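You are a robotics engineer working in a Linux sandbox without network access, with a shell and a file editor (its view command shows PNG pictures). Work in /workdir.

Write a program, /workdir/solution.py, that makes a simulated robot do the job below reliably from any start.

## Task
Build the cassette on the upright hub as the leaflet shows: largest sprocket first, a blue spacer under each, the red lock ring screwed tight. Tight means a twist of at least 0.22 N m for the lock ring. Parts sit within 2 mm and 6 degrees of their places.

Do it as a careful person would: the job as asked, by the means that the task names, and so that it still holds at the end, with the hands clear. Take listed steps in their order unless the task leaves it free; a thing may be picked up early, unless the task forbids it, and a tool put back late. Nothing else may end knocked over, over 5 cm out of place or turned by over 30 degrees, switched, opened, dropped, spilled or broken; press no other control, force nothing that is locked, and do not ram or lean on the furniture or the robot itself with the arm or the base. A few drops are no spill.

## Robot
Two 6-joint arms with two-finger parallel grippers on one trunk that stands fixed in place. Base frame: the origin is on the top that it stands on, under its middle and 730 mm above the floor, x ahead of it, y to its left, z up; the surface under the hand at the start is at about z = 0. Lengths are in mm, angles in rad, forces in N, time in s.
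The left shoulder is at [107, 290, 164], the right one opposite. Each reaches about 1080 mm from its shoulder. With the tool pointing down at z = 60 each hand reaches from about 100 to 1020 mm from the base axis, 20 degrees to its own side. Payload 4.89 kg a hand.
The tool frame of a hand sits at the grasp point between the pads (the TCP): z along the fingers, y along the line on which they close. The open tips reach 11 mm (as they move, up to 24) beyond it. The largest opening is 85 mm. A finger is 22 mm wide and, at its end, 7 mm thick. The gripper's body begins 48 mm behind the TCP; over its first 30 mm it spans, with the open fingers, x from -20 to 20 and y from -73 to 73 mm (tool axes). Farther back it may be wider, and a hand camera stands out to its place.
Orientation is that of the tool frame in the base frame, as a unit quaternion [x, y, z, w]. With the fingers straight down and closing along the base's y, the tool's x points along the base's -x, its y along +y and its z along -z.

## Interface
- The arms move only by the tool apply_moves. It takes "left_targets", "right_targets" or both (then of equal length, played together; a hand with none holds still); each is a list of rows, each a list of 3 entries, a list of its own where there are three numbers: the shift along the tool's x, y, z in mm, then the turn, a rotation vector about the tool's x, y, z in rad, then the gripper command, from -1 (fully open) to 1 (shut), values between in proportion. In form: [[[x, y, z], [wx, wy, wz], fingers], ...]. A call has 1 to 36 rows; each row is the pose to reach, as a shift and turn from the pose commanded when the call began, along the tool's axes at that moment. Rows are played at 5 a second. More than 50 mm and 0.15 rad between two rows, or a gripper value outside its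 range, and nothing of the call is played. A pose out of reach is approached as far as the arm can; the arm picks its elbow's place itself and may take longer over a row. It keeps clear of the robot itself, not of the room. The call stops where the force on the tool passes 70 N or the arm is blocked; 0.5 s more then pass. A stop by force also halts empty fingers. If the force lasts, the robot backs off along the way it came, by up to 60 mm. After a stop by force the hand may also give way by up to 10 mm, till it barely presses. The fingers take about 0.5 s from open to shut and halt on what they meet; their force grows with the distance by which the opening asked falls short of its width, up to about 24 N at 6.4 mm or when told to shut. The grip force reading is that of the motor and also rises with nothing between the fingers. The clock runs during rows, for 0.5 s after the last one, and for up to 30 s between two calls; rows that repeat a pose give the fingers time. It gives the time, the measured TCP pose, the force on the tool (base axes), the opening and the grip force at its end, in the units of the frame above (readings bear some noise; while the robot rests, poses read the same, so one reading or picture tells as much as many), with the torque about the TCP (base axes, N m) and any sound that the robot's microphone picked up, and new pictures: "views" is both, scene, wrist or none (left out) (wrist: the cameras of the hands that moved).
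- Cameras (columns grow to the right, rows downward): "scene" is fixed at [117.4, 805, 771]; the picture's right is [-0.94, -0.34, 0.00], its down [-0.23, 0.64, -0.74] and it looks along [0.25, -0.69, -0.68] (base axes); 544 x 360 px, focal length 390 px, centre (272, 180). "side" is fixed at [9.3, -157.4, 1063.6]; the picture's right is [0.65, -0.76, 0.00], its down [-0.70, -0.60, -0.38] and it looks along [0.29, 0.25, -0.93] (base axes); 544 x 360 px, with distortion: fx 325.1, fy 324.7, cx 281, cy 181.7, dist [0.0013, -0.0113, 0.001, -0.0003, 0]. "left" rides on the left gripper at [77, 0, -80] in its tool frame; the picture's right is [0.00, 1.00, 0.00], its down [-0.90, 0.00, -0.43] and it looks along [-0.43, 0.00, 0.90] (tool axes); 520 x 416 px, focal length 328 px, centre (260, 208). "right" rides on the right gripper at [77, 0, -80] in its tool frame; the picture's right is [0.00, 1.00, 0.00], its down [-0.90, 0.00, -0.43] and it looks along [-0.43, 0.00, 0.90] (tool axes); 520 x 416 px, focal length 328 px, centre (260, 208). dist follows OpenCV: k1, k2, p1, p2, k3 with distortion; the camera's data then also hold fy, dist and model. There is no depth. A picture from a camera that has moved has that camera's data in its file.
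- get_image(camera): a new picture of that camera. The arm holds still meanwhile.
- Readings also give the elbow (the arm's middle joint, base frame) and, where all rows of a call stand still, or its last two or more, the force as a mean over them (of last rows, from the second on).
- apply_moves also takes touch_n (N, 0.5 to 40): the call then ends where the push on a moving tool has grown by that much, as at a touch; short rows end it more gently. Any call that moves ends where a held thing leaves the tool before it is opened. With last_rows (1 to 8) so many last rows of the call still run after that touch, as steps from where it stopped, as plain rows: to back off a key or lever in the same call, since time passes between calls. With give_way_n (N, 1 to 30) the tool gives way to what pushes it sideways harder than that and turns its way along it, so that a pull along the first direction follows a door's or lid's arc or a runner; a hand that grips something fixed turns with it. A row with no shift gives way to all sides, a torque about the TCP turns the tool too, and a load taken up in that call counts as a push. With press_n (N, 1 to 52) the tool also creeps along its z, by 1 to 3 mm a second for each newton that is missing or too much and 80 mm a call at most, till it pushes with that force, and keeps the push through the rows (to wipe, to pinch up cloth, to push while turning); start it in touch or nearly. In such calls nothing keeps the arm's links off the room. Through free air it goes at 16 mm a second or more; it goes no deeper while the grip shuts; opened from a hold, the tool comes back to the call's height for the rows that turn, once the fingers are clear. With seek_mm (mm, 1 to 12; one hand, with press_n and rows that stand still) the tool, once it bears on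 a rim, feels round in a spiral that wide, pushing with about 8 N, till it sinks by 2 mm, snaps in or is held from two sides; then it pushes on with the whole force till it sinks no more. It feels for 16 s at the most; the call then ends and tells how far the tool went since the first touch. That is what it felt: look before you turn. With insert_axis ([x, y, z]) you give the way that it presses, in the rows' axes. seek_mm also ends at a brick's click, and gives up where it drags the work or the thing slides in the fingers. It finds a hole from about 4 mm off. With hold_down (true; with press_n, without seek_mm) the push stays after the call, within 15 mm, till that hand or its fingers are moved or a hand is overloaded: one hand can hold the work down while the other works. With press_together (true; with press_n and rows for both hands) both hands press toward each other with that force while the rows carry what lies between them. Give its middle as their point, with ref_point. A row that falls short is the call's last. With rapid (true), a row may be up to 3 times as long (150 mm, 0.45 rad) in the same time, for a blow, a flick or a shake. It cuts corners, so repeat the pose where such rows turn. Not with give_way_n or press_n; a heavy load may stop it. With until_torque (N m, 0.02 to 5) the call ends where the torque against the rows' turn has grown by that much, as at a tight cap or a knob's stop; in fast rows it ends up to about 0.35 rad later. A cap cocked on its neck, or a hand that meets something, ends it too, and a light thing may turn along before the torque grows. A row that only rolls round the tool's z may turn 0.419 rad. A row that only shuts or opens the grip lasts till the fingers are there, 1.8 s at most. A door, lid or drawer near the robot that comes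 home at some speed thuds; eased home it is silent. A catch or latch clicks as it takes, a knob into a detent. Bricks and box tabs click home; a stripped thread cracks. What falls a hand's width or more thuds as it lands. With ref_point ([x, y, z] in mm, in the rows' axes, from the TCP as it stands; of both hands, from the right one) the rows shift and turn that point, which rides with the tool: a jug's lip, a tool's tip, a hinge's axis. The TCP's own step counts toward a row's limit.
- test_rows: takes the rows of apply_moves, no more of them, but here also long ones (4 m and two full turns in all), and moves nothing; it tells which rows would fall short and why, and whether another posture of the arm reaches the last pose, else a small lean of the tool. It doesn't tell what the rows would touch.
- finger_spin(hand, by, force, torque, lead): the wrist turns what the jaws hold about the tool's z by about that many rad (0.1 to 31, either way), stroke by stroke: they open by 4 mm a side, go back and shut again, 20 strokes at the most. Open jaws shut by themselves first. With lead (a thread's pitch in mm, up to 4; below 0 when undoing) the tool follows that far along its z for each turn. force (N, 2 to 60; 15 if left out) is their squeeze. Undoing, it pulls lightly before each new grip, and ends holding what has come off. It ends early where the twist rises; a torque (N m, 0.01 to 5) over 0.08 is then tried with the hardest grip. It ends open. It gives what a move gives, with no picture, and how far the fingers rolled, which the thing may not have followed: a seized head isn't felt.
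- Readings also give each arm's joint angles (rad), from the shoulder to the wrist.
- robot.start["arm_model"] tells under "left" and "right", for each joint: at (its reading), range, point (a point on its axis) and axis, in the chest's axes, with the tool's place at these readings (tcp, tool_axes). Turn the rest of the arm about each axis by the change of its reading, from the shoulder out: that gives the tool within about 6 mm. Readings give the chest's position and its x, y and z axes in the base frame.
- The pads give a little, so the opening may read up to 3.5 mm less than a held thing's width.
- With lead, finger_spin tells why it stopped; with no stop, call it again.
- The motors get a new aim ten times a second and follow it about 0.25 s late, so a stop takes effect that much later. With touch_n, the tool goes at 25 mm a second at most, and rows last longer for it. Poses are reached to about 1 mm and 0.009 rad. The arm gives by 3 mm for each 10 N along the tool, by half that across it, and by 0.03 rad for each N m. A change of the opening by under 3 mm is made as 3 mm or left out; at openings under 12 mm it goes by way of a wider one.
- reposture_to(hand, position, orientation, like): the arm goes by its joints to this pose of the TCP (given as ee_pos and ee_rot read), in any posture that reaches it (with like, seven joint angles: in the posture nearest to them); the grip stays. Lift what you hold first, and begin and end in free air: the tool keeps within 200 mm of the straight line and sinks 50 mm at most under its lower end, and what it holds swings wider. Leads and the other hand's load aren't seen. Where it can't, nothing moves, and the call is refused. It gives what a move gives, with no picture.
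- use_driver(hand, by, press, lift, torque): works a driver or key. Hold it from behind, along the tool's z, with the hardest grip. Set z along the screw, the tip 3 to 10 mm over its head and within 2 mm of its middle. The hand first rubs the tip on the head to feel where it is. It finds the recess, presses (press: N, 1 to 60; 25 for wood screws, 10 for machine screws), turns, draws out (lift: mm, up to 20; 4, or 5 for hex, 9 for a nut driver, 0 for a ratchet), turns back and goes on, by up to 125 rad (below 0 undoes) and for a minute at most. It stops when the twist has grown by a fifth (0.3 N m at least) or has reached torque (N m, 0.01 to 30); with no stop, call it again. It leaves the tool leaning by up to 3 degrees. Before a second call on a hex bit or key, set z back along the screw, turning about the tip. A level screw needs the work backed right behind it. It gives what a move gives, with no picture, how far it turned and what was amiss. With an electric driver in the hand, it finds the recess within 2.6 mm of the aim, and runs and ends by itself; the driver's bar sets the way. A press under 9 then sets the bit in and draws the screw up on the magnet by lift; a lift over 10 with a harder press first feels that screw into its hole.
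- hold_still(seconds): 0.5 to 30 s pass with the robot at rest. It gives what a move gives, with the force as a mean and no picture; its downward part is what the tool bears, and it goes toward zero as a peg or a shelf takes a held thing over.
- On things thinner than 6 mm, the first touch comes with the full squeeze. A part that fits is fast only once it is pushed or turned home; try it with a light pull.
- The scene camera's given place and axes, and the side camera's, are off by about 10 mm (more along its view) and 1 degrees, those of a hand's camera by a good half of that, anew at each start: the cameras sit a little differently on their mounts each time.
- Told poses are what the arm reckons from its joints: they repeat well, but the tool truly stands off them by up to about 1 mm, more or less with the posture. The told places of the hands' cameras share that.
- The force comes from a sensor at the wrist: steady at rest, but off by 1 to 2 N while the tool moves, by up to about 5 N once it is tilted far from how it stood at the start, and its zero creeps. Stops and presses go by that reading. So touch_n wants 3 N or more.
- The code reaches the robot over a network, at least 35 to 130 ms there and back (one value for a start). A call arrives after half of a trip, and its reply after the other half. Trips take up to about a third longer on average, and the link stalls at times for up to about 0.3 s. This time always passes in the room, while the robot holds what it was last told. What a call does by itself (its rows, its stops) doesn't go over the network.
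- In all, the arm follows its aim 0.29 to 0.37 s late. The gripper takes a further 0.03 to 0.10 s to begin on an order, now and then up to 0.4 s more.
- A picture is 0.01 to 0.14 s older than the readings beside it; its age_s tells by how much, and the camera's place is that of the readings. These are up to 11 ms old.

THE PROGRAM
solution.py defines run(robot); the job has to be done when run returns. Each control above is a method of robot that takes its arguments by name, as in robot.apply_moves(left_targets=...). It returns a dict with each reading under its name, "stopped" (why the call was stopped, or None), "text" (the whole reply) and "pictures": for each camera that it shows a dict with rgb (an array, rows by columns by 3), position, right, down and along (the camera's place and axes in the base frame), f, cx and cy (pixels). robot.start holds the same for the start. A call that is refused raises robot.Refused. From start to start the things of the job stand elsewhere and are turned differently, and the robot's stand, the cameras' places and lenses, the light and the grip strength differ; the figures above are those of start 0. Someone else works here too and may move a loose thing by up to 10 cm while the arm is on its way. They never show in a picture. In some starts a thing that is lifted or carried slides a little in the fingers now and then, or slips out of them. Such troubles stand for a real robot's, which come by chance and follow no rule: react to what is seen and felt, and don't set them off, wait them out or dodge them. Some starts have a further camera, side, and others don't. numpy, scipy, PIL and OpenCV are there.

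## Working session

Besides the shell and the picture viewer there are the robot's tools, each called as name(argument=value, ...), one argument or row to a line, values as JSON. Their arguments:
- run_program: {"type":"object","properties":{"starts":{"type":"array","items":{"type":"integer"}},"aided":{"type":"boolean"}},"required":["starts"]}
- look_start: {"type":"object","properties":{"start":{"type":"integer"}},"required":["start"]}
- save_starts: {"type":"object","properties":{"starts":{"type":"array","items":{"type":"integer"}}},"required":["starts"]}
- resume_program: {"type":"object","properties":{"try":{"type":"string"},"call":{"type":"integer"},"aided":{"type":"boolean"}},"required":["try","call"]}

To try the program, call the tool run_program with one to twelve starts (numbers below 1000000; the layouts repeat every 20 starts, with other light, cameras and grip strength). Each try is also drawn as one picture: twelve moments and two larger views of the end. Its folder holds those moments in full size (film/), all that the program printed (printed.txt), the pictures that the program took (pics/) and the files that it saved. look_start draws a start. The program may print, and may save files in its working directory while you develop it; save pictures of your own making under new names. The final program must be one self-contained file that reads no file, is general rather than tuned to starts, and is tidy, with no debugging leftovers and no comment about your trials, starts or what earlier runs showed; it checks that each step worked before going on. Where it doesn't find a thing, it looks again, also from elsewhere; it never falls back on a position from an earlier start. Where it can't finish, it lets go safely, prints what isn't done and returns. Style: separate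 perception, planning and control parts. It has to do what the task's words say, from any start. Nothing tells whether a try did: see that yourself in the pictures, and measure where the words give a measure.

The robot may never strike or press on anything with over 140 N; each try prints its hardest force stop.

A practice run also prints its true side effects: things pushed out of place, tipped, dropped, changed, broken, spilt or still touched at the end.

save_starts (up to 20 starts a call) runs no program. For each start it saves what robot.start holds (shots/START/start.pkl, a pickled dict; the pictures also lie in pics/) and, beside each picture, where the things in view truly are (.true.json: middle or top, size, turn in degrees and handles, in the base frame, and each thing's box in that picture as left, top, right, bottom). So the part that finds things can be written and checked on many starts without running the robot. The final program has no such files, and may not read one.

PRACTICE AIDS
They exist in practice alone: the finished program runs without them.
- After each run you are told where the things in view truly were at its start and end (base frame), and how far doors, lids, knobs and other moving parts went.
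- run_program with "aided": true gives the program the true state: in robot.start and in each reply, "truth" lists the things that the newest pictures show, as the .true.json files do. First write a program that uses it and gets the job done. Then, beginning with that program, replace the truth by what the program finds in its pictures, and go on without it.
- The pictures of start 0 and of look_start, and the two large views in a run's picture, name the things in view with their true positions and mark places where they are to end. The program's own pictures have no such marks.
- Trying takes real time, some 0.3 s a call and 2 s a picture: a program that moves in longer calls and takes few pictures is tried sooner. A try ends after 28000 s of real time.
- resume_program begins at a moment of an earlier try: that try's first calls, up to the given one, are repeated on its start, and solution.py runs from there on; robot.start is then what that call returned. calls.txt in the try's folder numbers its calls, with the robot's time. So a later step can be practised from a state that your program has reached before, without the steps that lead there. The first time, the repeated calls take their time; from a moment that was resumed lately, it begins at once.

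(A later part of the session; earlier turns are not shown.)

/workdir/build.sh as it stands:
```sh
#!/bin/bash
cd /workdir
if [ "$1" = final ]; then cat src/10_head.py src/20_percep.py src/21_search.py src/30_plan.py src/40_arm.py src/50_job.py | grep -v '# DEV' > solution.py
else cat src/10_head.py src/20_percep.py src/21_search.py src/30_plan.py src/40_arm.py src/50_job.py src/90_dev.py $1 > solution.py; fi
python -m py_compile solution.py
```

```bash
cd /workdir && cat src/40_arm.py src/90_dev.py; cat tmp/off.py; cat tmp/mkstate.py
```

```text
# ======================================================================================
# Control
# ======================================================================================

class Arm:
    """One arm. It keeps track of the commanded pose (aim), since rows are given relative to that."""

    def __init__(self, robot, side):
        self.robot, self.side = robot, side
        self.reading = robot.start
        self.mount, self.offsets = IDENTITY, []
        self.rim_height = BOARD_TOP + HUB_HEIGHT
        self.aim = self.pose
        self.asked = self.opening  # The fingers go to this opening during the next move.

    def _read(self, name):
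        return self.reading[f'{self.side}_{name}']

    @property
    def pose(self):
        return Pose(np.array(self._read('ee_pos'), float), Rotation.from_quat(self._read('ee_rot')).as_matrix())

    @property
    def opening(self):
        return float(self._read('grip_width'))

    @property
    def force(self):
        return np.array(self._read('force'), float)

    @property
    def twist(self):
        return float(self._read('wrist_torque')[2])

    def holds(self, part):
        return self.asked < part.width - 3 and -1.2 < self.opening - part.width < 2.5

    def look(self):
        picture = self.robot.get_image(camera=self.side)['pictures'][self.side]
        self.offsets.append(View(picture, self.opening).tool.p - self.pose.p)
        view = View(picture, self.opening, self.mount, np.mean(self.offsets[-20:], 0))
        keep(view)  # DEV
        return view

    def _rows(self, poses):
        steps = [self.aim.step_to(pose) for pose in poses]
        fingers = float(np.clip(1 - 2 * self.asked / FULL_OPENING, -1, 1))
        return {f'{self.side}_targets': [[step[:3].tolist(), step[3:].tolist(), fingers] for step in steps]}

    def can_reach(self, *stations):
        return 'fall short' not in self.robot.test_rows(**self._rows(stations))['text']

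    def follow(self, poses, **options):
        """Play the poses as rows. Returns whether the last one was reached."""
        poses = line(self.aim, *poses, stride=45)
        for first in range(0, len(poses), 36):
            batch = poses[first:first + 36]
            self.reading = self.robot.apply_moves(**self._rows(batch), views='none', **options)
            self.aim = batch[-1]
            miss = self.aim.step_to(self.pose)
            if self.reading['stopped'] or np.linalg.norm(miss[:3]) > 12 or np.linalg.norm(miss[3:]) > 0.05:
                trace('stop', self.side, ps(self.pose @ FINGERS_DOWN), self.force, self.reading['stopped'])  # DEV
                self.aim = self.pose
                return False
            if np.linalg.norm(miss[:3]) > 2 + np.linalg.norm(self.force) / STIFFNESS:
                self.aim = self.pose.shifted(-self.force / [SIDE_STIFFNESS, SIDE_STIFFNESS, STIFFNESS])
        return True

    def try_move(self, *stations, stride=35.0, **options):
        return self.follow(line(self.aim, *stations, stride=stride), **options)

    def move(self, *stations, **options):
        if not self.try_move(*stations, **options):
            raise Trouble(f"the {self.side} hand did not get through ({self.reading['stopped'] or 'out of reach'})")

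    def go_if_possible(self, pose):
        """Move to the pose if it is within reach, and return whether it is."""
        reachable = self.can_reach(pose)
        if reachable:
            self.move(pose)
        return reachable

    def set_opening(self, opening):
        self.asked = opening
        self.follow([self.aim] * 2)

    def spin(self, part, **options):
        """Turn the part stroke by stroke, then rise a little and unwind the wrist. Returns the reply's text."""
        wrist = self._read('joint angles')[-1]
        self.reading = self.robot.finger_spin(hand=self.side, **options)
        text, wound = self.reading['text'], self._read('joint angles')[-1] - wrist
        self.aim = self.pose
        self.asked = 0 if self.opening < part.width + 2.5 else part.width + 14
        lifted = self.aim.shifted(UP * 8)
        self.move(lifted, stride=4, touch_n=8)
        self.move(*(lifted.nudged([0, 0, 0, 0, 0, wound * k / 3]) for k in (1, 2, 3)))
        return text


# ---- dev
import pickle
np.set_printoptions(suppress=True,linewidth=200)
_S=dict(n=0,job=None)
def ps(P): return f'{np.round(P.p,1).tolist()} y{np.degrees(P.yaw):.1f} t{np.round(np.degrees(P.R[:2,2]),1).tolist()}'
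def setup(job): _S['job']=job
def trace(*a):
    j=_S['job']; t=max(x.reading['clock'] for x in j.arms.values()) if j else 0
    open('trace.txt','a').write(' '.join([f'[{t:.0f} #{j.done if j else 0} v{_S["n"]}]']+[str(x) for x in a])+'\n')
def keep(view):
    _S['n']+=1; j=_S['job']
    extra=dict(side=j.arm.side,clock=max(x.reading['clock'] for x in j.arms.values()),loose=[(STACK.index(k),q.__dict__) for k,q in j.loose],done=j.done,seat=j.seat,hub=j.hub and j.hub.__dict__,held=j.held and j.held.__dict__) if j else None
    pickle.dump(dict(pic=dict(rgb=view.rgb,position=view.told.p,right=view.told.R[:,0],down=view.told.R[:,1],along=view.told.R[:,2],f=view.focal,cx=view.centre[0],cy=view.centre[1]),opening=view.opening,mount=(view.told.inverse()@view.camera).__dict__,extra=extra),open(f'v_{_S["n"]}.pkl','wb'))
def finish(job):
    pickle.dump(dict(hub=job.hub.__dict__,posts=job.posts,held=job.held and job.held.__dict__,seat=job.seat,done=job.done,arms={s:dict(mount=a.mount.__dict__,aim=a.aim.__dict__,offsets=a.offsets,asked=a.asked,rim=a.rim_height) for s,a in job.arms.items()}),open('state.pkl','wb'))
import sys,pickle,glob,os
sys.path.insert(0,'tmp')
from geo import gam,mont,crop
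for f in sorted(glob.glob('src/[123]0_*.py'))+sorted(glob.glob('src/2[1-9]_*.py')): exec(compile(open(f).read(),f,'exec'))
def ps(P): return f'{np.round(P.p,2)} yaw {np.degrees(P.yaw):.2f} tilt {np.round(np.degrees(P.R[:2,2]),2)}'
np.set_printoptions(suppress=True,linewidth=200)
def V(run,n,offset=0.0):
    run=glob.glob(f'runs/{run:03d}_*')[0] if isinstance(run,int) else run
    d=pickle.load(open(f'{run}/v_{n}.pkl','rb'))
    v=View(d['pic'],d['opening'],Pose(**d['mount']),offset); v.extra=d.get('extra'); return v
def overlay(v,items,u=260,w=260,h=110,s=3,g=.7):
    im=np.ascontiguousarray(gam(crop(v.rgb,u,w,h,s),g))
    for C,P in items:
        for c in C:
            pts,q,n,vis,fo=locate_edges(v,c,P,1.5); uv=v.project(P.apply(pts)); e=((uv-q)*n).sum(1)
            for (a,b),vi,f,ee in zip((uv-.5-[u-h,w-h])*s,vis,fo,e):
                if vi: cv2.circle(im,(int(a*16),int(b*16)),14,(0,255,0) if f and abs(ee)<.9 else (255,0,0),-1,cv2.LINE_AA,4)
    return im
# usage: mkstate.py rundir view_n  -> prints python text restoring the job state
import sys,pickle,numpy as np
run,n=sys.argv[1],sys.argv[2]
s=pickle.load(open(f'{run}/state.pkl','rb')); e=pickle.load(open(f'{run}/v_{n}.pkl','rb'))['extra']
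P=lambda d:'None' if d is None else f"Pose(np.array({np.round(d['p'],3).tolist()}),Rotation.from_rotvec({np.round(__import__('scipy.spatial.transform').spatial.transform.Rotation.from_matrix(d['R']).as_rotvec(),5).tolist()}).as_matrix())"
print('def restore(robot):\n    job=Job(robot); setup(job)')
print(f"    job.hub={P(e['hub'])}; job.held={P(e['held'])}; job.seat={e['seat']}; job.done={e['done']}")
for k,a in s['arms'].items():
    print(f"    a=job.arms['{k}']; a.rim_height={a.get('rim',133.3):.2f}; a.mount={P(a['mount'])}; a.offsets=[np.array({np.round(np.mean(a['offsets'][-20:],0),3).tolist()})]*10")
print('    return job')
print('''def cam_tool(place,target,roll_up):
    al=np.array(target,float)-place; al/=np.linalg.norm(al); dn=-np.array(roll_up,float); dn-=al*(dn@al); dn/=np.linalg.norm(dn)
    return Pose(np.array(place,float),np.stack([np.cross(dn,al),dn,al],1))@View.camera_in_tool().inverse()
def truth(r,names=('eleven','lock')):
    return [(t['name'][:6],t['centre'],t['yaw'],t['tilt'],t.get('foot_top_z')) for t in (r.get('truth') or []) if t['name'].startswith(names)]
def short(text): return [l for l in text.split('\\n') if not l.startswith(('left','right','chest','clock','stops so','truth'))]
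''')
```

```bash
cd /workdir && cat src/50_job.py
```

```text
class Job:
    """The steps of the job. Each one checks its result, and raises Trouble if that is wrong."""

    def __init__(self, robot):
        self.arms = {side: Arm(robot, side) for side in SIDES}
        self.arm = self.arms['right']
        self.hub = None
        self.posts = []  # Their places, in the hub's frame.
        self.loose = []  # The kinds and poses of the parts that are known to lie about.
        self.done = 0  # How many parts of the stack are in their places.
        self.held = None  # The pose of the part in the fingers, in the tool frame.
        self.failed = []  # The tool poses in which the fingers missed the present part.

    @property
    def part(self):
        return STACK[min(self.done, len(STACK) - 1)]

    @property
    def seat(self):
        return SEATS[min(self.done, len(STACK) - 1)]

    # ----- moving about

    def rise(self):
        """Lift the hand straight out of the work, then to where it can cross."""
        arm = self.arm
        crossing = arm.aim.at_height(self.hub.p[2] + CROSSING)
        if arm.aim.p[2] > crossing.p[2] - 5:
            return
        if apart(arm.aim, self.hub) < 40:
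            arm.move(crossing, stride=10)
        else:
            lifted = arm.aim.shifted(UP * 15)
            arm.move(*line(arm.aim, lifted, stride=5), overhead(arm.aim, self.hub), stride=30)

    def park(self):
        self.rise()
        self.arm.move(parking(self.hub, self.arm.side))

    def use(self, arm):
        """Work with this arm from now on. The other one leaves the middle first."""
        if arm is not self.arm:
            self.park()
        self.arm, self.hub = arm, self.hub.at_height(arm.rim_height)

    # ----- getting to know the work place

    def prepare(self):
        for arm in self.arms.values():
            arm.asked = FULL_OPENING
            arm.move(arm.aim.at_height(max(arm.aim.p[2], 330)), eye_at([370, SIDES[arm.side] * 330, 380]))
        self.locate_hub()
        for side in ('right', 'left'):
            self.use(self.arms[side])
            self.calibrate()
            self.survey(side)
        self.posts = [self.hub.inverse().apply(pose.p) for part, pose in self.loose
                      if part is not LOCK_RING and abs(pose.p[2] - part.height - POST_SEAT) < 5]

    def locate_hub(self):
        """Find the hub from high up. Its plate looks the same after half a turn, so the nearer turn is taken."""
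        lookouts = ([eye_at([*self.hub.p[:2], 400])] if self.hub else []) + hub_lookouts()
        for lookout in lookouts:
            hub = find_hub(self.arm.look()) if self.arm.go_if_possible(lookout) else None
            if hub and self.hub:
                hub = Pose.level(hub.at_height(self.hub.p[2]).p, self.hub.yaw + wrap(hub.yaw - self.hub.yaw, np.pi))
            if hub:
                self.hub = hub
                return
        raise Trouble('the hub is not to be seen')

    def calibrate(self):
        """Learn how the arm's camera is mounted, and with it the hub's exact pose. Touch settles the height."""
        arm = self.arm
        for _ in range(3):
            views = [arm.look() for lookout in mount_lookouts(self.hub) if arm.go_if_possible(lookout)]
            result = fit_mount(views, self.hub, 2) if len(views) > 3 else None
            felt = result and self.feel_axle(result[0])
            result = felt and fit_mount(views, felt, 0)
            self.rise()
            arm.asked = FULL_OPENING
            if result:
                self.hub, arm.mount = result
                arm.rim_height = self.hub.p[2]
                return
            self.locate_hub()
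        raise Trouble(f'the pictures of the {arm.side} camera do not fit the hub')

    def feel_axle(self, hub):
        """The hub at the height at which the shut fingers meet the tip of its axle. None if they don't."""
        arm, level = self.arm, TIP_LEVEL + tip_reach(0)
        arm.asked = 0
        arm.move(hand_at(hub.p + UP * CROSSING))
        arm.try_move(hand_at(hub.p + UP * (level + 6)), stride=6, touch_n=6)
        free = arm.force[2]
        arm.try_move(hand_at(hub.at_height(min(hub.p[2], BOARD_TOP + HUB_HEIGHT)).p + UP * (level - 3)), stride=1.5)
        trace('felt', round(arm.pose.p[2] - level, 2), arm.force)  # DEV
        return hub.at_height(arm.pose.p[2] - level) if arm.force[2] - free > 2.5 else None

    def survey(self, side, wide=False):
        """Look over one side of the hub for the parts that are still to go on, and note where they lie."""
        self.use(self.arms[side])
        self.rise()
        self.arm.asked = FULL_OPENING
        lookouts = part_lookouts(self.hub, side, wide)
        views = [self.arm.look() for lookout in lookouts if self.arm.go_if_possible(lookout)]
        found = find_parts(views, list(dict.fromkeys(STACK[self.done:])))
        self.loose = found + [(part, pose) for part, pose in self.loose
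                              if self.side_of(pose) != side and all(apart(pose, other) > 15 for _, other in found)]
        trace('survey', side, wide, *[f'{part.name[:2]}{np.round(pose.p).astype(int)}' for part, pose in found])  # DEV

    def side_of(self, pose):
        return 'left' if pose.p[1] > self.hub.p[1] else 'right'

    def look_for_part(self):
        """Take a part of the present kind off the list of loose ones, after looking for it if need be."""
        sides = ['right', 'left'] if self.part.teeth else ['left', 'right']
        for search in [None, *product(sides, [False]), *product(sides, [True])]:
            if search:
                self.survey(*search)
            places = [k for k, (kind, _) in enumerate(self.loose) if kind is self.part]
            if places:
                return self.loose.pop(min(places, key=lambda k: self.loose[k][1].p[0]))[1]
        raise Trouble(f'no {self.part.name} is to be seen')

    def look_on_hub(self):
        """Look at the hub with the empty hand. Returns the view, and the present part's pose if it is there."""
        arm, part = self.arm, self.part
        arm.move(arm.aim.at_height(max(arm.aim.p[2], self.hub.p[2] + 42)),
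                 hand_at(self.hub.p + UP * 45, hand_yaw(arm.aim)), stride=15)
        view = arm.look()
        self.track_hub([view])
        pose = see_on_hub(view, part, self.hub, STACK_TOP - 4.5 if part is LOCK_RING else self.seat)
        if pose and part.teeth and abs(wrap(pose.yaw - self.hub.yaw)) > 0.06:
            pose = keyed(view, part, pose)
        return view, pose

    def track_hub(self, views):
        hub = see_hub(views, self.hub)
        if hub is None:
            raise Trouble('the hub is not where it was')
        self.hub = hub

    # ----- picking up and putting down

    def choose_grip(self, pose, arms):
        """The first of the arms that reaches both the part and the hub, and its best pose on the part."""
        part, hub = self.part, self.hub
        holds = grips(part, pose, hub, self.seat, obstacles(hub, self.posts, self.loose), self.failed)
        for arm, hold in product(arms, holds):
            tool, placed = pose @ hold, placing(part, hold.inverse(), hub).shifted(UP * self.seat) @ hold
            if arm.can_reach(overhead(tool, hub), tool.shifted(UP * 25), tool,
                             overhead(tool, hub), overhead(placed, hub), placed):
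                return arm, tool
        raise Trouble(f'the {part.name} lies out of reach')

    def fetch(self):
        """Pick up a part of the present kind. Where the fingers miss it, they try at another angle."""
        pose = self.look_for_part()
        arms = sorted(self.arms.values(), key=lambda arm: arm.side != self.side_of(pose))
        for _ in range(12):
            arm, tool = self.choose_grip(pose, arms)
            self.use(arm)
            self.rise()
            arm.asked = FULL_OPENING
            arm.move(overhead(tool, self.hub))
            pose, tool = self.close_in(pose)
            if self.grasp(pose, tool):
                return
            print(f'The fingers missed the {self.part.name}.')
            self.let_go()
        raise Trouble(f'the fingers keep missing the {self.part.name}')

    def close_in(self, pose):
        """Measure the part from above and again from close by. Returns its pose and the tool's pose to grip it."""
        views = [self.arm.look()]
        pose = see_nearby(views[0], self.part, pose)
        for _ in range(4):
            if pose is None:
                break
            _, tool = self.choose_grip(pose, [self.arm])
            if len(views) > 1 and np.linalg.norm(self.arm.aim.step_to(tool)[3:]) < 0.3:
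                return pose, tool
            self.approach(pose, tool)
            views = [views[0], self.arm.look()]
            pose = see_lying(views, self.part, pose)
        raise Trouble(f'the {self.part.name} is not where it was')

    def approach(self, pose, tool):
        self.rise()
        self.arm.asked = self.part.width + 14
        self.arm.move(overhead(tool, self.hub))
        if not self.arm.try_move(tool.shifted(pose.R[:, 2] * 24), touch_n=6):
            self.failed.append(tool)
            raise Trouble(f'something is in the way to the {self.part.name}')

    def grasp(self, pose, tool):
        """Go down round the part, or till the finger tips touch what it lies on, grip it and lift it.

        The fingers first close to a light touch. Only a deep grip gets the full squeeze: from a shallow one
        the pads would ride over the part. Returns whether the part is held.
        """
        arm, part = self.arm, self.part
        trace('pick', part.name, ps(pose), 'hand', round(np.degrees(hand_yaw(tool))), round(np.pi - tool.tilt, 2))  # DEV
        arm.asked = part.width + 6.5
        arm.try_move(tool.shifted(pose.R[:, 2] * 12), tool, stride=4, touch_n=5)
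        arm.set_opening(part.width - 0.3)
        held = arm.pose.inverse() @ pose
        bite = overhang(part, held) + part.height
        arm.set_opening(part.width - (7 if bite > 3.8 else 3.8))
        trace('grip', arm.opening, 'bite', round(bite, 1), arm.force, np.round(tool.step_to(arm.pose)[:3], 1))  # DEV
        if not arm.holds(part):
            self.failed.append(tool)
            return False
        self.held = held
        self.rise()
        return True

    def let_go(self):
        """Open the fingers and draw them back a little, so that they no longer bear on anything."""
        self.held = None
        self.arm.set_opening(self.part.width + 10)
        self.arm.try_move(self.arm.aim.shifted(UP * 8), stride=4)

    def set_down(self):
        """Lay the held part on a free spot of the board."""
        spot = free_spot(self.hub, obstacles(self.hub, self.posts, self.loose))
        place = placing(self.part, self.held, Pose.level(spot + UP * self.part.height, self.hub.yaw))
        tool = place @ self.held.inverse()
        self.rise()
        self.arm.move(overhead(tool, self.hub))
        self.arm.try_move(tool.shifted(UP * 30), tool, stride=8, touch_n=5)
        self.let_go()

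    # ----- putting on

    def carrying(self, underside):
        """The tool pose that has the held part over the hub, its underside at this height above the rim."""
        place = placing(self.part, self.held, self.hub).shifted(UP * (underside + self.part.height))
        return place @ self.held.inverse()

    def underside(self):
        return (self.arm.pose @ self.held).p[2] - self.part.height - self.hub.p[2]

    def line_up(self):
        """Bring the part just over the axle. On the way the camera gets a free view of the hub."""
        arm, views = self.arm, []
        arm.move(self.carrying(36).shifted(55 * heading(hand_yaw(self.carrying(0)))))
        self.measure(views)
        arm.move(self.carrying(26))
        arm.move(self.carrying(TIP_LEVEL + 7), stride=6, touch_n=6)
        self.measure(views)

    def measure(self, views):
        """Add a view, and measure in it both the held part and the hub."""
        views.append(self.arm.look())
        held = see_held(views[-1], self.part, self.held) if self.arm.holds(self.part) else None
        if held is None:
            raise BadGrip(f'the {self.part.name} is not in the fingers as it was')
        self.held = held
        trace('held', ps(FINGERS_DOWN @ held))  # DEV
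        self.track_hub(views)

    def slide_on(self, radius):
        """Work the part past the hub's rim and the ends of its splines, and down as far as the fingers can go."""
        arm, part, hold = self.arm, self.part, self.held.inverse()
        frame = placing(part, self.held, self.hub).shifted(UP * part.height)
        end = self.seat + max(overhang(part, self.held) - (SPACER.height if part.teeth else 0), 0)
        past = max(SPLINE_TOP - 4, end)
        heights = np.linspace(2.4, past, max(int((2.4 - past) / 0.25), 6))
        tilts = 0.07 * np.clip((heights - past) / 2, 0, 1)
        arm.move(frame.shifted(UP * max(4, past)) @ hold, stride=4, touch_n=5)
        arm.follow([pose @ hold for pose in circling(frame, heights, radius, tilts)])
        trace('entry', round(self.underside(), 1), 'of', round(past, 1), arm.force, arm.twist)  # DEV
        if past > end and arm.force[2] < 5 and not arm.reading['stopped']:
            frame = frame.shifted(arm.force * [1, 1, 0] / SIDE_STIFFNESS)
            heights = np.linspace(past, end, int(past - end) + 5)
            arm.follow([pose @ hold for pose in circling(frame, heights, 0.5)], touch_n=12)
            trace('down', round(self.underside(), 1), 'of', round(end, 1), arm.force, arm.twist)  # DEV
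        if self.underside() > end + 2 or not arm.holds(part):
            raise Trouble(f'the {part.name} did not go down')

    def start_thread(self):
        """Lower the lock ring gently till it bears on its thread."""
        self.arm.move(self.carrying(THREAD_START + 4), stride=4, touch_n=5)
        self.arm.try_move(self.carrying(THREAD_START - 2.5), stride=0.5, touch_n=4)
        trace('ring down', round(self.underside(), 1), self.arm.force)  # DEV

    def put_on(self, on_hub=False):
        """Get the present part into its place, whatever goes amiss on the way. on_hub: it may be there already."""
        part, entries, self.failed = self.part, 0, []
        for _ in range(14):
            try:
                if on_hub:
                    _, pose = self.look_on_hub()
                    if pose and is_seated(part, self.hub.inverse() @ pose, self.seat):
                        self.done += 1
                        return
                    on_hub = pose is not None
                    if on_hub:
                        self.regrip(pose)
                if self.held is None:
                    self.fetch()
                on_hub = False
                self.line_up()
                entries += 1
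                if part is LOCK_RING:
                    self.start_thread()
                else:
                    self.slide_on(min(0.5 + 0.3 * entries, 1.7))
                self.let_go()
                on_hub = True
            except Trouble as trouble:
                print(f'Trying again: {trouble}.')
                trace('TROUBLE', trouble)  # DEV
                on_hub = self.regroup(trouble) or on_hub
        raise Trouble(f'the {part.name} would not go on')

    def regrip(self, pose):
        """Lift the present part off the hub, where it sits badly."""
        print(f'The {self.part.name} is not in its place.')
        _, tool = self.choose_grip(pose, [self.arm])
        self.approach(pose, tool)
        if not self.grasp(pose, tool):
            raise Trouble(f'the fingers missed the {self.part.name}')

    def regroup(self, trouble):
        """Get clear after a mishap, and find the hub anew. Returns whether the part may have fallen on the hub."""
        arm = self.arm
        lost = self.held is not None and not arm.holds(self.part)
        try:
            if not arm.holds(self.part):
                self.let_go()
            elif isinstance(trouble, BadGrip):
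                self.set_down()
            self.rise()
        except Trouble:
            self.let_go()
            self.rise()
            lost = True
        if self.held is None:
            self.loose = []
        self.locate_hub()
        return lost

    # ----- the lock ring

    def look_at_ring(self):
        """The height of the lock ring's top over the rim, and whether the sprocket under it is in its place."""
        view, ring = self.look_on_hub()
        if ring is None:
            raise Trouble('the lock ring is not on the hub')
        sprocket = see_under_ring(view, ring, self.hub)
        seated = sprocket and is_seated(SPROCKETS[-1], self.hub.inverse() @ sprocket, SEATS[-2])
        return ring.p[2] - self.hub.p[2], bool(seated)

    def turn_ring(self, top, turns):
        """Turn the lock ring by its head, clear of the sprocket. Returns whether the twist rose to TIGHT."""
        self.arm.asked = LOCK_RING.width + 10
        self.arm.move(hand_at(self.hub.p + UP * (top + tip_reach(LOCK_RING.width) - 4)), stride=5, touch_n=5)
        options = dict(torque=TIGHT, lead=THREAD_PITCH) if turns > 0 else dict(force=40, lead=-THREAD_PITCH)
        text = self.arm.spin(LOCK_RING, by=turns * 2 * np.pi, **options)
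        trace('spin', round(top, 1), [l for l in text.split('\n') if not l.startswith(('left', 'right', 'chest', 'clock', 'truth'))])  # DEV
        return 'rose to the torque' in text

    def tighten(self):
        """Screw the lock ring down till it is felt to be tight, and see that it lies on the top sprocket."""
        tight = False
        for _ in range(7):
            top, seated = self.look_at_ring()
            if not seated:
                raise BadStack('the top sprocket has shifted under the lock ring')
            if tight and top > STACK_TOP + KNURL_HEIGHT + 1.8:
                raise BadStack('the lock ring jams before it is down')
            if tight:
                return
            tight = self.turn_ring(top, 3)
        raise BadStack('the lock ring does not get tight')

    def take_ring_off(self):
        """Unscrew the lock ring and lay it down."""
        for _ in range(5):
            top, _ = self.look_at_ring()
            self.turn_ring(top, -3)
            if self.arm.holds(LOCK_RING):
                depth = 4 - tip_reach(LOCK_RING.width)
                self.held = hand_at(UP * -depth).inverse()
                self.set_down()
                self.rise()
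                self.done = len(STACK) - 2
                return
        raise Trouble('the lock ring does not come off')

    # ----- the whole job

    def build(self):
        self.prepare()
        for attempt in range(3):
            try:
                while self.done < len(STACK):
                    self.put_on(on_hub=attempt > 0 and self.part is not LOCK_RING)
                self.tighten()
                return
            except BadStack as trouble:
                print(f'Taking the lock ring off again: {trouble}.')
                trace('TROUBLE', trouble)  # DEV
                self.take_ring_off()
        raise Trouble('the lock ring would not go on properly')

    def withdraw(self):
        """Lay down what is still held, and take the hand out of the work."""
        if self.held is not None and self.arm.holds(self.part):
            self.set_down()
        if self.hub:
            self.let_go()
            self.park()

    def report(self):
        missing = [part.name for part in STACK[self.done:]]
        return (f"not on the hub: {', '.join(missing)}; " if missing else '') + 'the lock ring is not known to be tight'


def run(robot):
    job = Job(robot)
    setup(job)  # DEV
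    try:
        job.build()
        print('The cassette is built and the lock ring is tight.')
    except (Trouble, robot.Refused) as trouble:
        print(f'Not done ({trouble}): {job.report()}.')
    try:
        job.withdraw()
    except (Trouble, robot.Refused) as trouble:
        print(f'The hand could not be taken clear: {trouble}.')
    finish(job)  # DEV
```

```bash
cd /workdir && ./build.sh && wc -l solution.py
```

```text
1312 solution.py
```

run_program(
  starts=[20,25],
)

```text
start 20: the program ran to its end; ended at 1153 s after 1073 calls; force stops 0; side effects: none; picture: runs/035_start20/film.png
truly, at the start (base frame, mm): cassette spacer middle [220.0, 235.0, 26.0], turned -90.0 degrees; eighteen tooth sprocket middle [417.0, -40.0, 25.0], turned -90.0 degrees; cassette spacer middle [220.0, 325.0, 26.0], turned -90.0 degrees; seventeen tooth sprocket middle [213.0, -145.0, 25.0], turned -73.0 degrees; cassette spacer middle [220.0, 415.0, 26.0], turned -90.0 degrees; sixteen tooth sprocket middle [417.0, -250.0, 25.0], turned -56.0 degrees; cassette spacer middle [315.0, 235.0, 26.0], turned -90.0 degrees; fifteen tooth sprocket middle [315.0, -145.0, 25.0], turned -39.0 degrees; cassette spacer middle [315.0, 325.0, 26.0], turned -90.0 degrees; fourteen tooth sprocket middle [417.0, -145.0, 25.0], turned -22.0 degrees; cassette spacer middle [315.0, 415.0, 26.0], turned -90.0 degrees; thirteen tooth sprocket middle [213.0, -40.0, 25.0], turned -5.0 degrees; cassette spacer middle [410.0, 235.0, 26.0], turned -90.0 degrees; twelve tooth sprocket middle [315.0, -250.0, 25.0], turned 12.0 degrees; cassette spacer middle [410.0, 325.0, 26.0], turned -90.0 degrees; eleven tooth sprocket middle [315.0, -40.0, 25.0], turned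 29.0 degrees
truly, at the end (base frame, mm): cassette spacer middle [335.0, 95.0, 97.0], turned -99.0 degrees; eighteen tooth sprocket middle [335.0, 94.0, 100.0], turned -90.0 degrees; cassette spacer middle [335.0, 95.0, 102.0], turned -100.0 degrees; seventeen tooth sprocket middle [335.0, 95.0, 105.0], turned -90.0 degrees; cassette spacer middle [335.0, 95.0, 107.0], turned -99.0 degrees; sixteen tooth sprocket middle [335.0, 95.0, 109.0], turned -90.0 degrees; cassette spacer middle [335.0, 95.0, 112.0], turned -99.0 degrees; fifteen tooth sprocket middle [335.0, 95.0, 114.0], turned -90.0 degrees; cassette spacer middle [335.0, 95.0, 117.0], turned -101.0 degrees; fourteen tooth sprocket middle [335.0, 95.0, 119.0], turned -90.0 degrees; cassette spacer middle [335.0, 95.0, 121.0], turned -100.0 degrees; thirteen tooth sprocket middle [336.0, 95.0, 124.0], turned -90.0 degrees; cassette spacer middle [335.0, 95.0, 126.0], turned -100.0 degrees; twelve tooth sprocket middle [335.0, 95.0, 129.0], turned 29.0 degrees; cassette spacer middle [335.0, 95.0, 131.0], turned -100.0 degrees; eleven tooth sprocket middle [335.0, 95.0, 134.0], turned -92.0 degrees
Trying again: the spacer lies out of reach.
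Trying again: the spacer did not go down.
Trying again: the spacer lies out of reach.
The cassette is built and the lock ring is tight.

start 25: the program ran to its end; ended at 1327 s after 1087 calls; force stops 0; side effects: none; picture: runs/035_start25/film.png
truly, at the start (base frame, mm): cassette spacer middle [220.0, 235.0, 26.0], turned -90.0 degrees; eighteen tooth sprocket middle [417.0, -40.0, 25.0], turned -90.0 degrees; cassette spacer middle [220.0, 325.0, 26.0], turned -90.0 degrees; seventeen tooth sprocket middle [213.0, -145.0, 25.0], turned -73.0 degrees; cassette spacer middle [220.0, 415.0, 26.0], turned -90.0 degrees; sixteen tooth sprocket middle [417.0, -250.0, 25.0], turned -56.0 degrees; cassette spacer middle [315.0, 235.0, 26.0], turned -90.0 degrees; fifteen tooth sprocket middle [315.0, -145.0, 25.0], turned -39.0 degrees; cassette spacer middle [315.0, 325.0, 26.0], turned -90.0 degrees; fourteen tooth sprocket middle [417.0, -145.0, 25.0], turned -22.0 degrees; cassette spacer middle [315.0, 415.0, 26.0], turned -90.0 degrees; thirteen tooth sprocket middle [213.0, -40.0, 25.0], turned -5.0 degrees; cassette spacer middle [410.0, 235.0, 26.0], turned -90.0 degrees; twelve tooth sprocket middle [315.0, -250.0, 25.0], turned 12.0 degrees; cassette spacer middle [410.0, 325.0, 26.0], turned -90.0 degrees; eleven tooth sprocket middle [315.0, -40.0, 25.0], turned 29.0 degrees
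truly, at the end (base frame, mm): cassette spacer middle [335.0, 95.0, 107.0], turned -100.0 degrees; eighteen tooth sprocket middle [336.0, 95.0, 100.0], turned -90.0 degrees; cassette spacer middle [335.0, 95.0, 97.0], turned -100.0 degrees; seventeen tooth sprocket middle [336.0, 95.0, 105.0], turned -91.0 degrees; cassette spacer middle [335.0, 95.0, 102.0], turned -100.0 degrees; sixteen tooth sprocket middle [335.0, 95.0, 109.0], turned -89.0 degrees; cassette spacer middle [335.0, 95.0, 121.0], turned -101.0 degrees; fifteen tooth sprocket middle [335.0, 95.0, 114.0], turned -90.0 degrees; cassette spacer middle [335.0, 95.0, 117.0], turned -100.0 degrees; fourteen tooth sprocket middle [335.0, 95.0, 119.0], turned -91.0 degrees; cassette spacer middle [335.0, 95.0, 112.0], turned -100.0 degrees; thirteen tooth sprocket middle [335.0, 95.0, 124.0], turned -90.0 degrees; cassette spacer middle [335.0, 95.0, 131.0], turned -100.0 degrees; twelve tooth sprocket middle [335.0, 95.0, 129.0], turned 30.0 degrees; cassette spacer middle [335.0, 95.0, 126.0], turned -100.0 degrees; eleven tooth sprocket middle [336.0, 95.0, 134.0], turned -92.0 degrees
Trying again: the 18-tooth sprocket is not where it was.
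Trying again: the 17-tooth sprocket is not where it was.
Trying again: the 16-tooth sprocket is not where it was.
The fingers missed the 14-tooth sprocket.
The fingers missed the 13-tooth sprocket.
The fingers missed the 12-tooth sprocket.
Trying again: the 12-tooth sprocket did not go down.
Trying again: the 12-tooth sprocket did not go down.
Trying again: the 12-tooth sprocket did not go down.
The 11-tooth sprocket is not in its place.
The 11-tooth sprocket is not in its place.
The cassette is built and the lock ring is tight.
```

View /workdir/runs/035_start25/film.png

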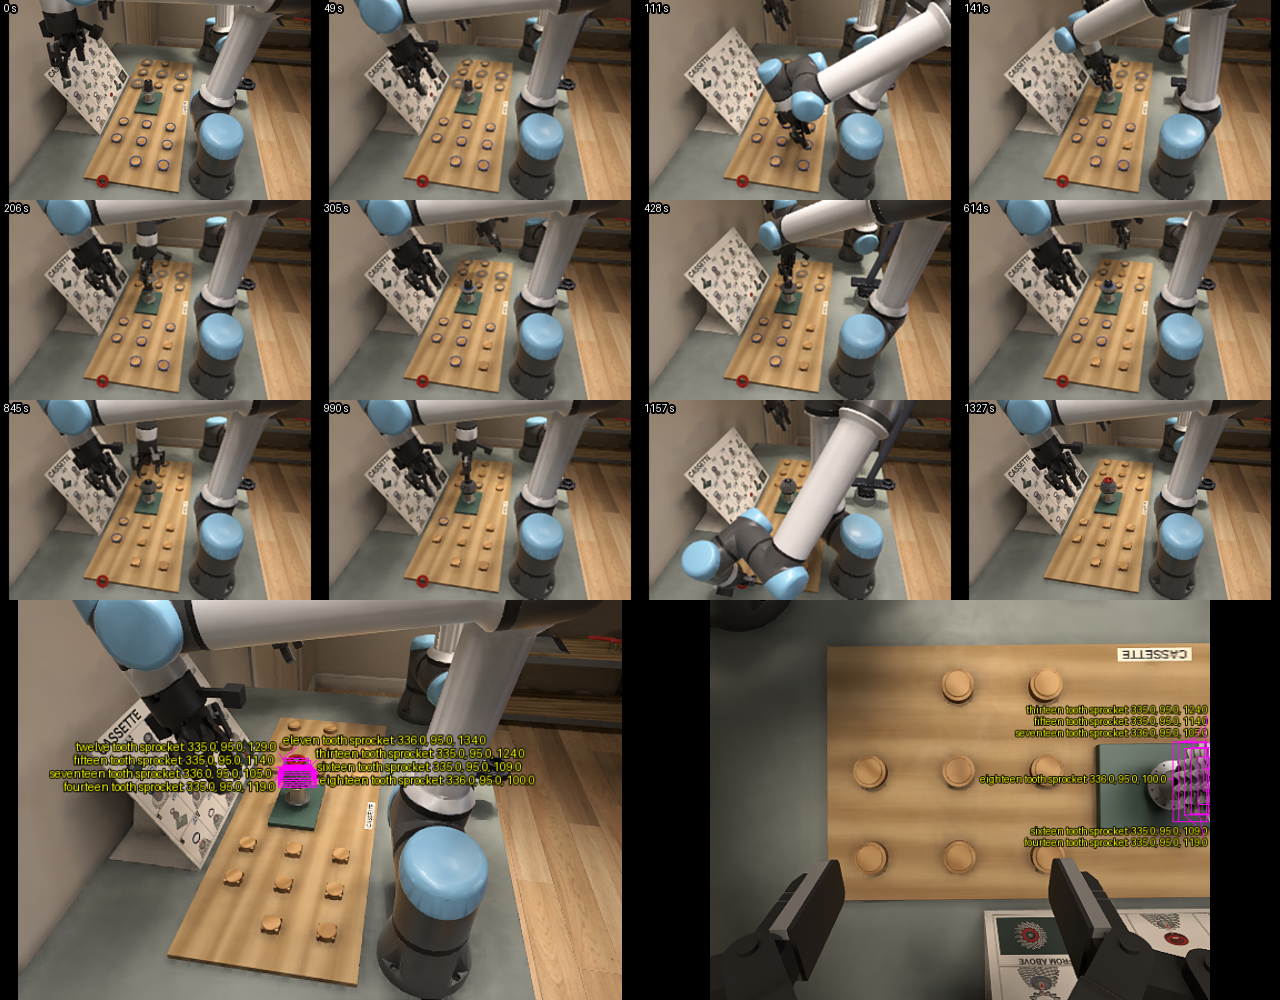

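```bash
cd /workdir && cp -r src old/src_v2a && cut -c1-210 runs/035_start25/trace.txt | grep -v "hub \[" | grep -v held | head -150
```

```text
[21 #0 v6] mount [334.9, 94.9, 137.3] y89.9 t[0.0, 0.0] 0.66 [  6.235   0.704 -17.847   0.015  -0.002   0.008]
[27 #0 v6] felt 132.67 [-1.8 -1.8  6.4]
[27 #0 v6] mount [334.9, 94.8, 132.7] y-90.0 t[0.0, 0.0] 0.57 [  6.231  -0.819 -13.968   0.019  -0.002   0.006]
[34 #0 v9] survey right False 12[ 311 -250   26] 16[ 413 -250   26] 14[ 413 -145   26] 15[ 311 -145   26] 17[ 209 -145   26] 18[413 -40  26] 13[209 -40  26] 11[311 -40  26]
[63 #0 v14] mount [335.1, 95.3, 133.7] y-90.0 t[0.0, 0.0] 0.68 [-4.475 -0.882  3.391 -0.006 -0.008  0.01 ]
[68 #0 v14] felt 132.67 [-3.4  0.2  7.4]
[68 #0 v14] mount [335.0, 95.3, 132.7] y-89.9 t[0.0, 0.0] 0.66 [-4.507 -1.403  4.321 -0.006 -0.007  0.01 ]
[75 #0 v17] survey left False sp[314 415  27] sp[219 235  26] sp[219 325  26] sp[315 325  26] sp[219 415  26] sp[315 235  26] sp[410 236  26] sp[410 326  26]
[111 #0 v19] pick spacer [219.7, 325.2, 26.0] y-0.0 t[0.0, 0.0] hand 0 0.4
[116 #0 v19] grip 40.9 bite 8.5 [ 2.2  0.7 -0.2] [ 0.  -0.5 -0.2]
[133 #0 v21] entry -6.3 of -6.5 [ 0.7  1.  -1. ] 0.12
[140 #0 v21] down -31.4 of -31.8 [1.3 0.9 0.1] 0.13
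[160 #1 v24] TROUBLE the 18-tooth sprocket is not where it was
[172 #1 v28] survey right False 12[ 312 -250   27] 16[ 414 -250   26] 14[ 414 -145   26] 15[ 312 -145   27] 11[312 -40  27] 18[414 -40  26] 17[ 210 -145   27] 13[210 -40  27]
[195 #1 v30] pick 18-tooth sprocket [416.2, -39.9, 25.4] y150.0 t[0.0, 0.0] hand 0 0.0
[200 #1 v30] grip 76.8 bite 4.7 [-0.2  0.   0.1] [ 0.   0.6 -0. ]
[215 #1 v32] entry -6.4 of -6.5 [-3.  -0.3  0.1] 0.02
[222 #1 v32] down -34.2 of -34.0 [-4.3 -1.5  1.6] -0.01
[236 #2 v36] survey left False sp[315 415  26] sp[220 235  26] sp[315 325  26] sp[219 415  26] sp[315 235  26] sp[410 235  26] sp[410 325  26]
[265 #2 v38] pick spacer [219.7, 415.2, 26.1] y0.0 t[0.0, 0.0] hand 0 0.4
[271 #2 v38] grip 40.9 bite 8.0 [ 2.   0.6 -0.4] [ 0.2  0.7 -0.6]
[288 #2 v40] entry -6.6 of -6.5 [ 1.8  0.1 -1. ] 0.1
[294 #2 v40] down -26.7 of -27.3 [0.9 1.  0.7] 0.12
[313 #3 v43] TROUBLE the 17-tooth sprocket is not where it was
[326 #3 v47] survey right False 14[ 413 -145   26] 12[ 311 -250   26] 16[ 413 -250   26] 17[ 209 -145   26] 11[311 -40  26] 15[ 311 -145   27] 13[209 -40  26]
[348 #3 v49] pick 17-tooth sprocket [212.0, -145.0, 25.4] y-73.0 t[0.0, 0.0] hand 6 0.0
[353 #3 v49] grip 72.8 bite 4.1 [-1.   0.3  0.8] [ 0.2  0.8 -0.5]
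[370 #3 v51] entry -6.8 of -6.5 [-3.5  0.2 -0.4] 0.0
[376 #3 v51] down -28.4 of -29.2 [-3.1 -0.3  0.6] -0.01
[389 #4 v55] survey left False sp[219 235  25] sp[315 415  26] sp[315 325  26] sp[315 235  25] sp[410 235  25] sp[410 325  25]
[416 #4 v57] pick spacer [220.5, 235.1, 25.7] y0.0 t[0.0, 0.0] hand 0 0.0
[421 #4 v57] grip 40.9 bite 4.9 [ 0.3 -0.1  0.3] [ 0.1 -0.1  0.2]
[437 #4 v59] entry -6.1 of -6.5 [ 0.7 -0.4  0.6] 0.0
[443 #4 v59] down -25.0 of -25.5 [0.9 1.2 1. ] 0.01
[461 #5 v62] TROUBLE the 16-tooth sprocket is not where it was
[475 #5 v66] survey right False 12[ 311 -250   26] 16[ 413 -250   26] 14[ 413 -145   26] 15[ 311 -145   27] 11[311 -40  26] 13[209 -40  26]
[497 #5 v68] pick 16-tooth sprocket [415.8, -250.1, 25.8] y-56.0 t[0.0, 0.0] hand 11 0.0
[502 #5 v68] grip 68.8 bite 4.5 [-0.8  0.3  0.4] [ 0.4  0.5 -0.1]
[518 #5 v70] entry -6.0 of -6.5 [-4.3  2.5  1.3] 0.0
[523 #5 v70] down -23.6 of -24.4 [-1.2  0.5  0.7] 0.01
[536 #6 v74] survey left False sp[315 415  27] sp[315 325  26] sp[315 235  26] sp[410 325  26] sp[410 235  26]
[561 #6 v76] pick spacer [315.6, 414.9, 25.3] y-0.0 t[0.0, 0.0] hand 0 0.0
[566 #6 v76] grip 40.9 bite 4.6 [0.4 0.4 0.8] [-0.2  0.  -0.2]
[583 #6 v78] entry -6.7 of -6.5 [ 0.1 -0.2 -0.2] 0.01
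[588 #6 v78] down -20.1 of -20.7 [0.1 0.7 0.5] 0.0
[607 #7 v81] pick 15-tooth sprocket [313.7, -145.1, 25.3] y-159.0 t[0.0, 0.0] hand 27 0.0
[612 #7 v81] grip 64.8 bite 4.4 [-0.5 -0.4 -0.8] [-0.4  0.3 -0.1]
[628 #7 v83] entry -6.6 of -6.5 [-0.3 -0.4 -0.3] 0.0
[632 #7 v83] down -18.4 of -18.6 [-0.2  0.   0.6] -0.01
[650 #8 v86] pick spacer [314.9, 325.3, 26.2] y-0.1 t[0.0, 0.0] hand 0 0.0
[656 #8 v86] grip 40.9 bite 4.5 [ 0.7  0.3 -0.1] [-0.1  0.4 -0.3]
[672 #8 v88] entry -6.2 of -6.5 [ 0.  -0.2 -0.1] -0.01
[676 #8 v88] down -15.9 of -16.2 [ 0.4 -0.1  0.1] 0.0
[694 #9 v91] pick 14-tooth sprocket [413.8, -146.3, 27.8] y-22.0 t[0.0, 0.0] hand 42 0.0
[699 #9 v91] grip 54.3 bite 4.0 [-0.7 -0.1  0.4] [-0.5  0.2 -0.3]
[713 #9 v93] pick 14-tooth sprocket [415.9, -144.8, 25.3] y-23.0 t[0.0, 0.0] hand 16 0.0
[718 #9 v93] grip 60.8 bite 3.9 [-1.  -0.9  0.8] [ 0.2  0.3 -0.6]
[734 #9 v95] entry -6.0 of -6.5 [-0.9  3.1 -0.4] 0.0
[738 #9 v95] down -14.4 of -14.8 [-0.9  3.1  1.1] 0.0
[756 #10 v98] pick spacer [315.4, 235.0, 26.0] y0.0 t[0.0, 0.0] hand 0 0.0
[761 #10 v98] grip 40.9 bite 4.4 [ 1.4 -0.1  0.6] [ 0.1  0.3 -0.2]
[777 #10 v100] entry -6.1 of -6.5 [1.  0.5 0. ] 0.02
[780 #10 v100] down -10.9 of -11.5 [0.3 0.4 0.6] 0.02
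[798 #11 v103] pick 13-tooth sprocket [209.6, -40.5, 27.7] y-5.0 t[0.0, 0.0] hand 43 0.0
[803 #11 v103] grip 53.2 bite 3.7 [-1.4 -0.4  0.4] [-1.1  0.4 -0.6]
[817 #11 v105] pick 13-tooth sprocket [211.9, -40.8, 26.1] y-5.6 t[0.0, 0.0] hand 29 0.0
[822 #11 v105] grip 56.8 bite 4.5 [-1.1  0.   0.2] [-0.8  0.2  0. ]
[839 #11 v107] entry -6.1 of -6.5 [-1.7  2.9  0.8] 0.01
[841 #11 v107] down -7.9 of -7.9 [-0.6  0.3  0.6] 0.01
[859 #12 v110] pick spacer [410.5, 325.1, 25.5] y0.1 t[0.0, 0.0] hand 0 0.0
[864 #12 v110] grip 40.9 bite 4.5 [ 0.4  0.4 -0.3] [ 0.2 -0.  -0.3]
[880 #12 v112] entry -6.1 of -6.5 [ 1.3 -0.1  0.6] 0.02
[882 #12 v112] down -6.1 of -6.6 [ 0.9  0.2 -0.1] 0.02
[900 #13 v115] pick 12-tooth sprocket [310.8, -248.5, 29.1] y-108.0 t[0.0, 0.0] hand -18 0.0
[905 #13 v115] grip 44.8 bite 4.1 [-2.1 -0.4  0.3] [ 0.4  0.8 -0.4]
[919 #13 v117] pick 12-tooth sprocket [312.7, -250.7, 25.9] y131.4 t[0.0, 0.0] hand -11 0.0
[924 #13 v117] grip 52.8 bite 4.5 [-0.9  0.7  0.2] [0.5 0.4 0. ]
[940 #13 v119] entry -1.9 of -5.2 [-0.5 -4.4  8.9] 0.02
[940 #13 v119] TROUBLE the 12-tooth sprocket did not go down
[956 #13 v123] entry -1.6 of -3.6 [-2.7 -3.5  5.4] -0.04
[956 #13 v123] TROUBLE the 12-tooth sprocket did not go down
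[971 #13 v126] entry -1.1 of -3.1 [-0.6 -0.5  4.6] 0.0
[971 #13 v126] TROUBLE the 12-tooth sprocket did not go down
[986 #13 v129] entry -2.4 of -2.8 [-4.1 -3.8  0. ] -0.03
[1004 #14 v132] pick spacer [410.4, 235.0, 25.7] y0.0 t[0.0, 0.0] hand 0 0.0
[1009 #14 v132] grip 40.9 bite 3.5 [0.3 0.2 0.8] [-0.2 -0.2 -0.1]
[1022 #14 v134] entry -2.3 of -2.7 [0.8 0.6 2.8] -0.01
[1040 #15 v137] pick 11-tooth sprocket [312.9, -40.7, 26.4] y29.0 t[0.0, 0.0] hand 70 0.0
[1046 #15 v137] grip 48.8 bite 4.2 [ 3.2 -3.3  0. ] [-0.1 -0.5 -0.5]
[1059 #15 v139] entry 0.8 of -0.4 [-0.3  1.9  2.2] 0.0
[1068 #15 v140] pick 11-tooth sprocket [333.4, 93.7, 134.9] y-90.1 t[0.8, -2.7] hand 0 0.05
[1072 #15 v140] grip 48.8 bite 4.1 [-2.1  2.7  0. ] [ 0.1  0.8 -0.6]
[1082 #15 v142] entry 0.9 of -0.3 [-1.6  0.   2.1] -0.02
[1090 #15 v143] pick 11-tooth sprocket [334.8, 95.8, 135.0] y-90.1 t[2.5, 0.5] hand 0 0.04
[1094 #15 v143] grip 48.8 bite 4.1 [-1.2 -0.4 -0.2] [-0.3  0.5 -0.4]
[1104 #15 v145] entry 0.5 of -0.4 [-1.3 -1.2  2.3] 0.01
[1116 #16 v149] survey left False
[1124 #16 v152] survey right False
[1138 #16 v158] survey left True lo[401 504  16]
[1153 #16 v160] pick lock ring [401.1, 503.1, 16.8] y-0.0 t[0.1, 42.2] hand 90 0.43
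[1158 #16 v160] grip 39.1 bite 9.1 [-0.6 -0.6  0. ] [ 0.3 -0.1 -0.2]
[1170 #16 v162] stop left [328.1, 95.1, 162.0] y-0.2 t[-14.1, -0.1] [-1.1  2.  -0.3] stopped in row 10 (left hand): the force on the tool changed by as much as was asked; the commanded pose now lies on the row'
[1170 #16 v162] ring down 2.4 [-1.1  2.  -0.3]
[1252 #17 v164] spin 12.8 ['fingers rolled: 18.85', 'strokes: 7']
[1320 #17 v165] spin 10.2 ['fingers rolled: 13.823', 'strokes: 7', 'stopped: the twist at the wrist rose to the torque asked for']
```

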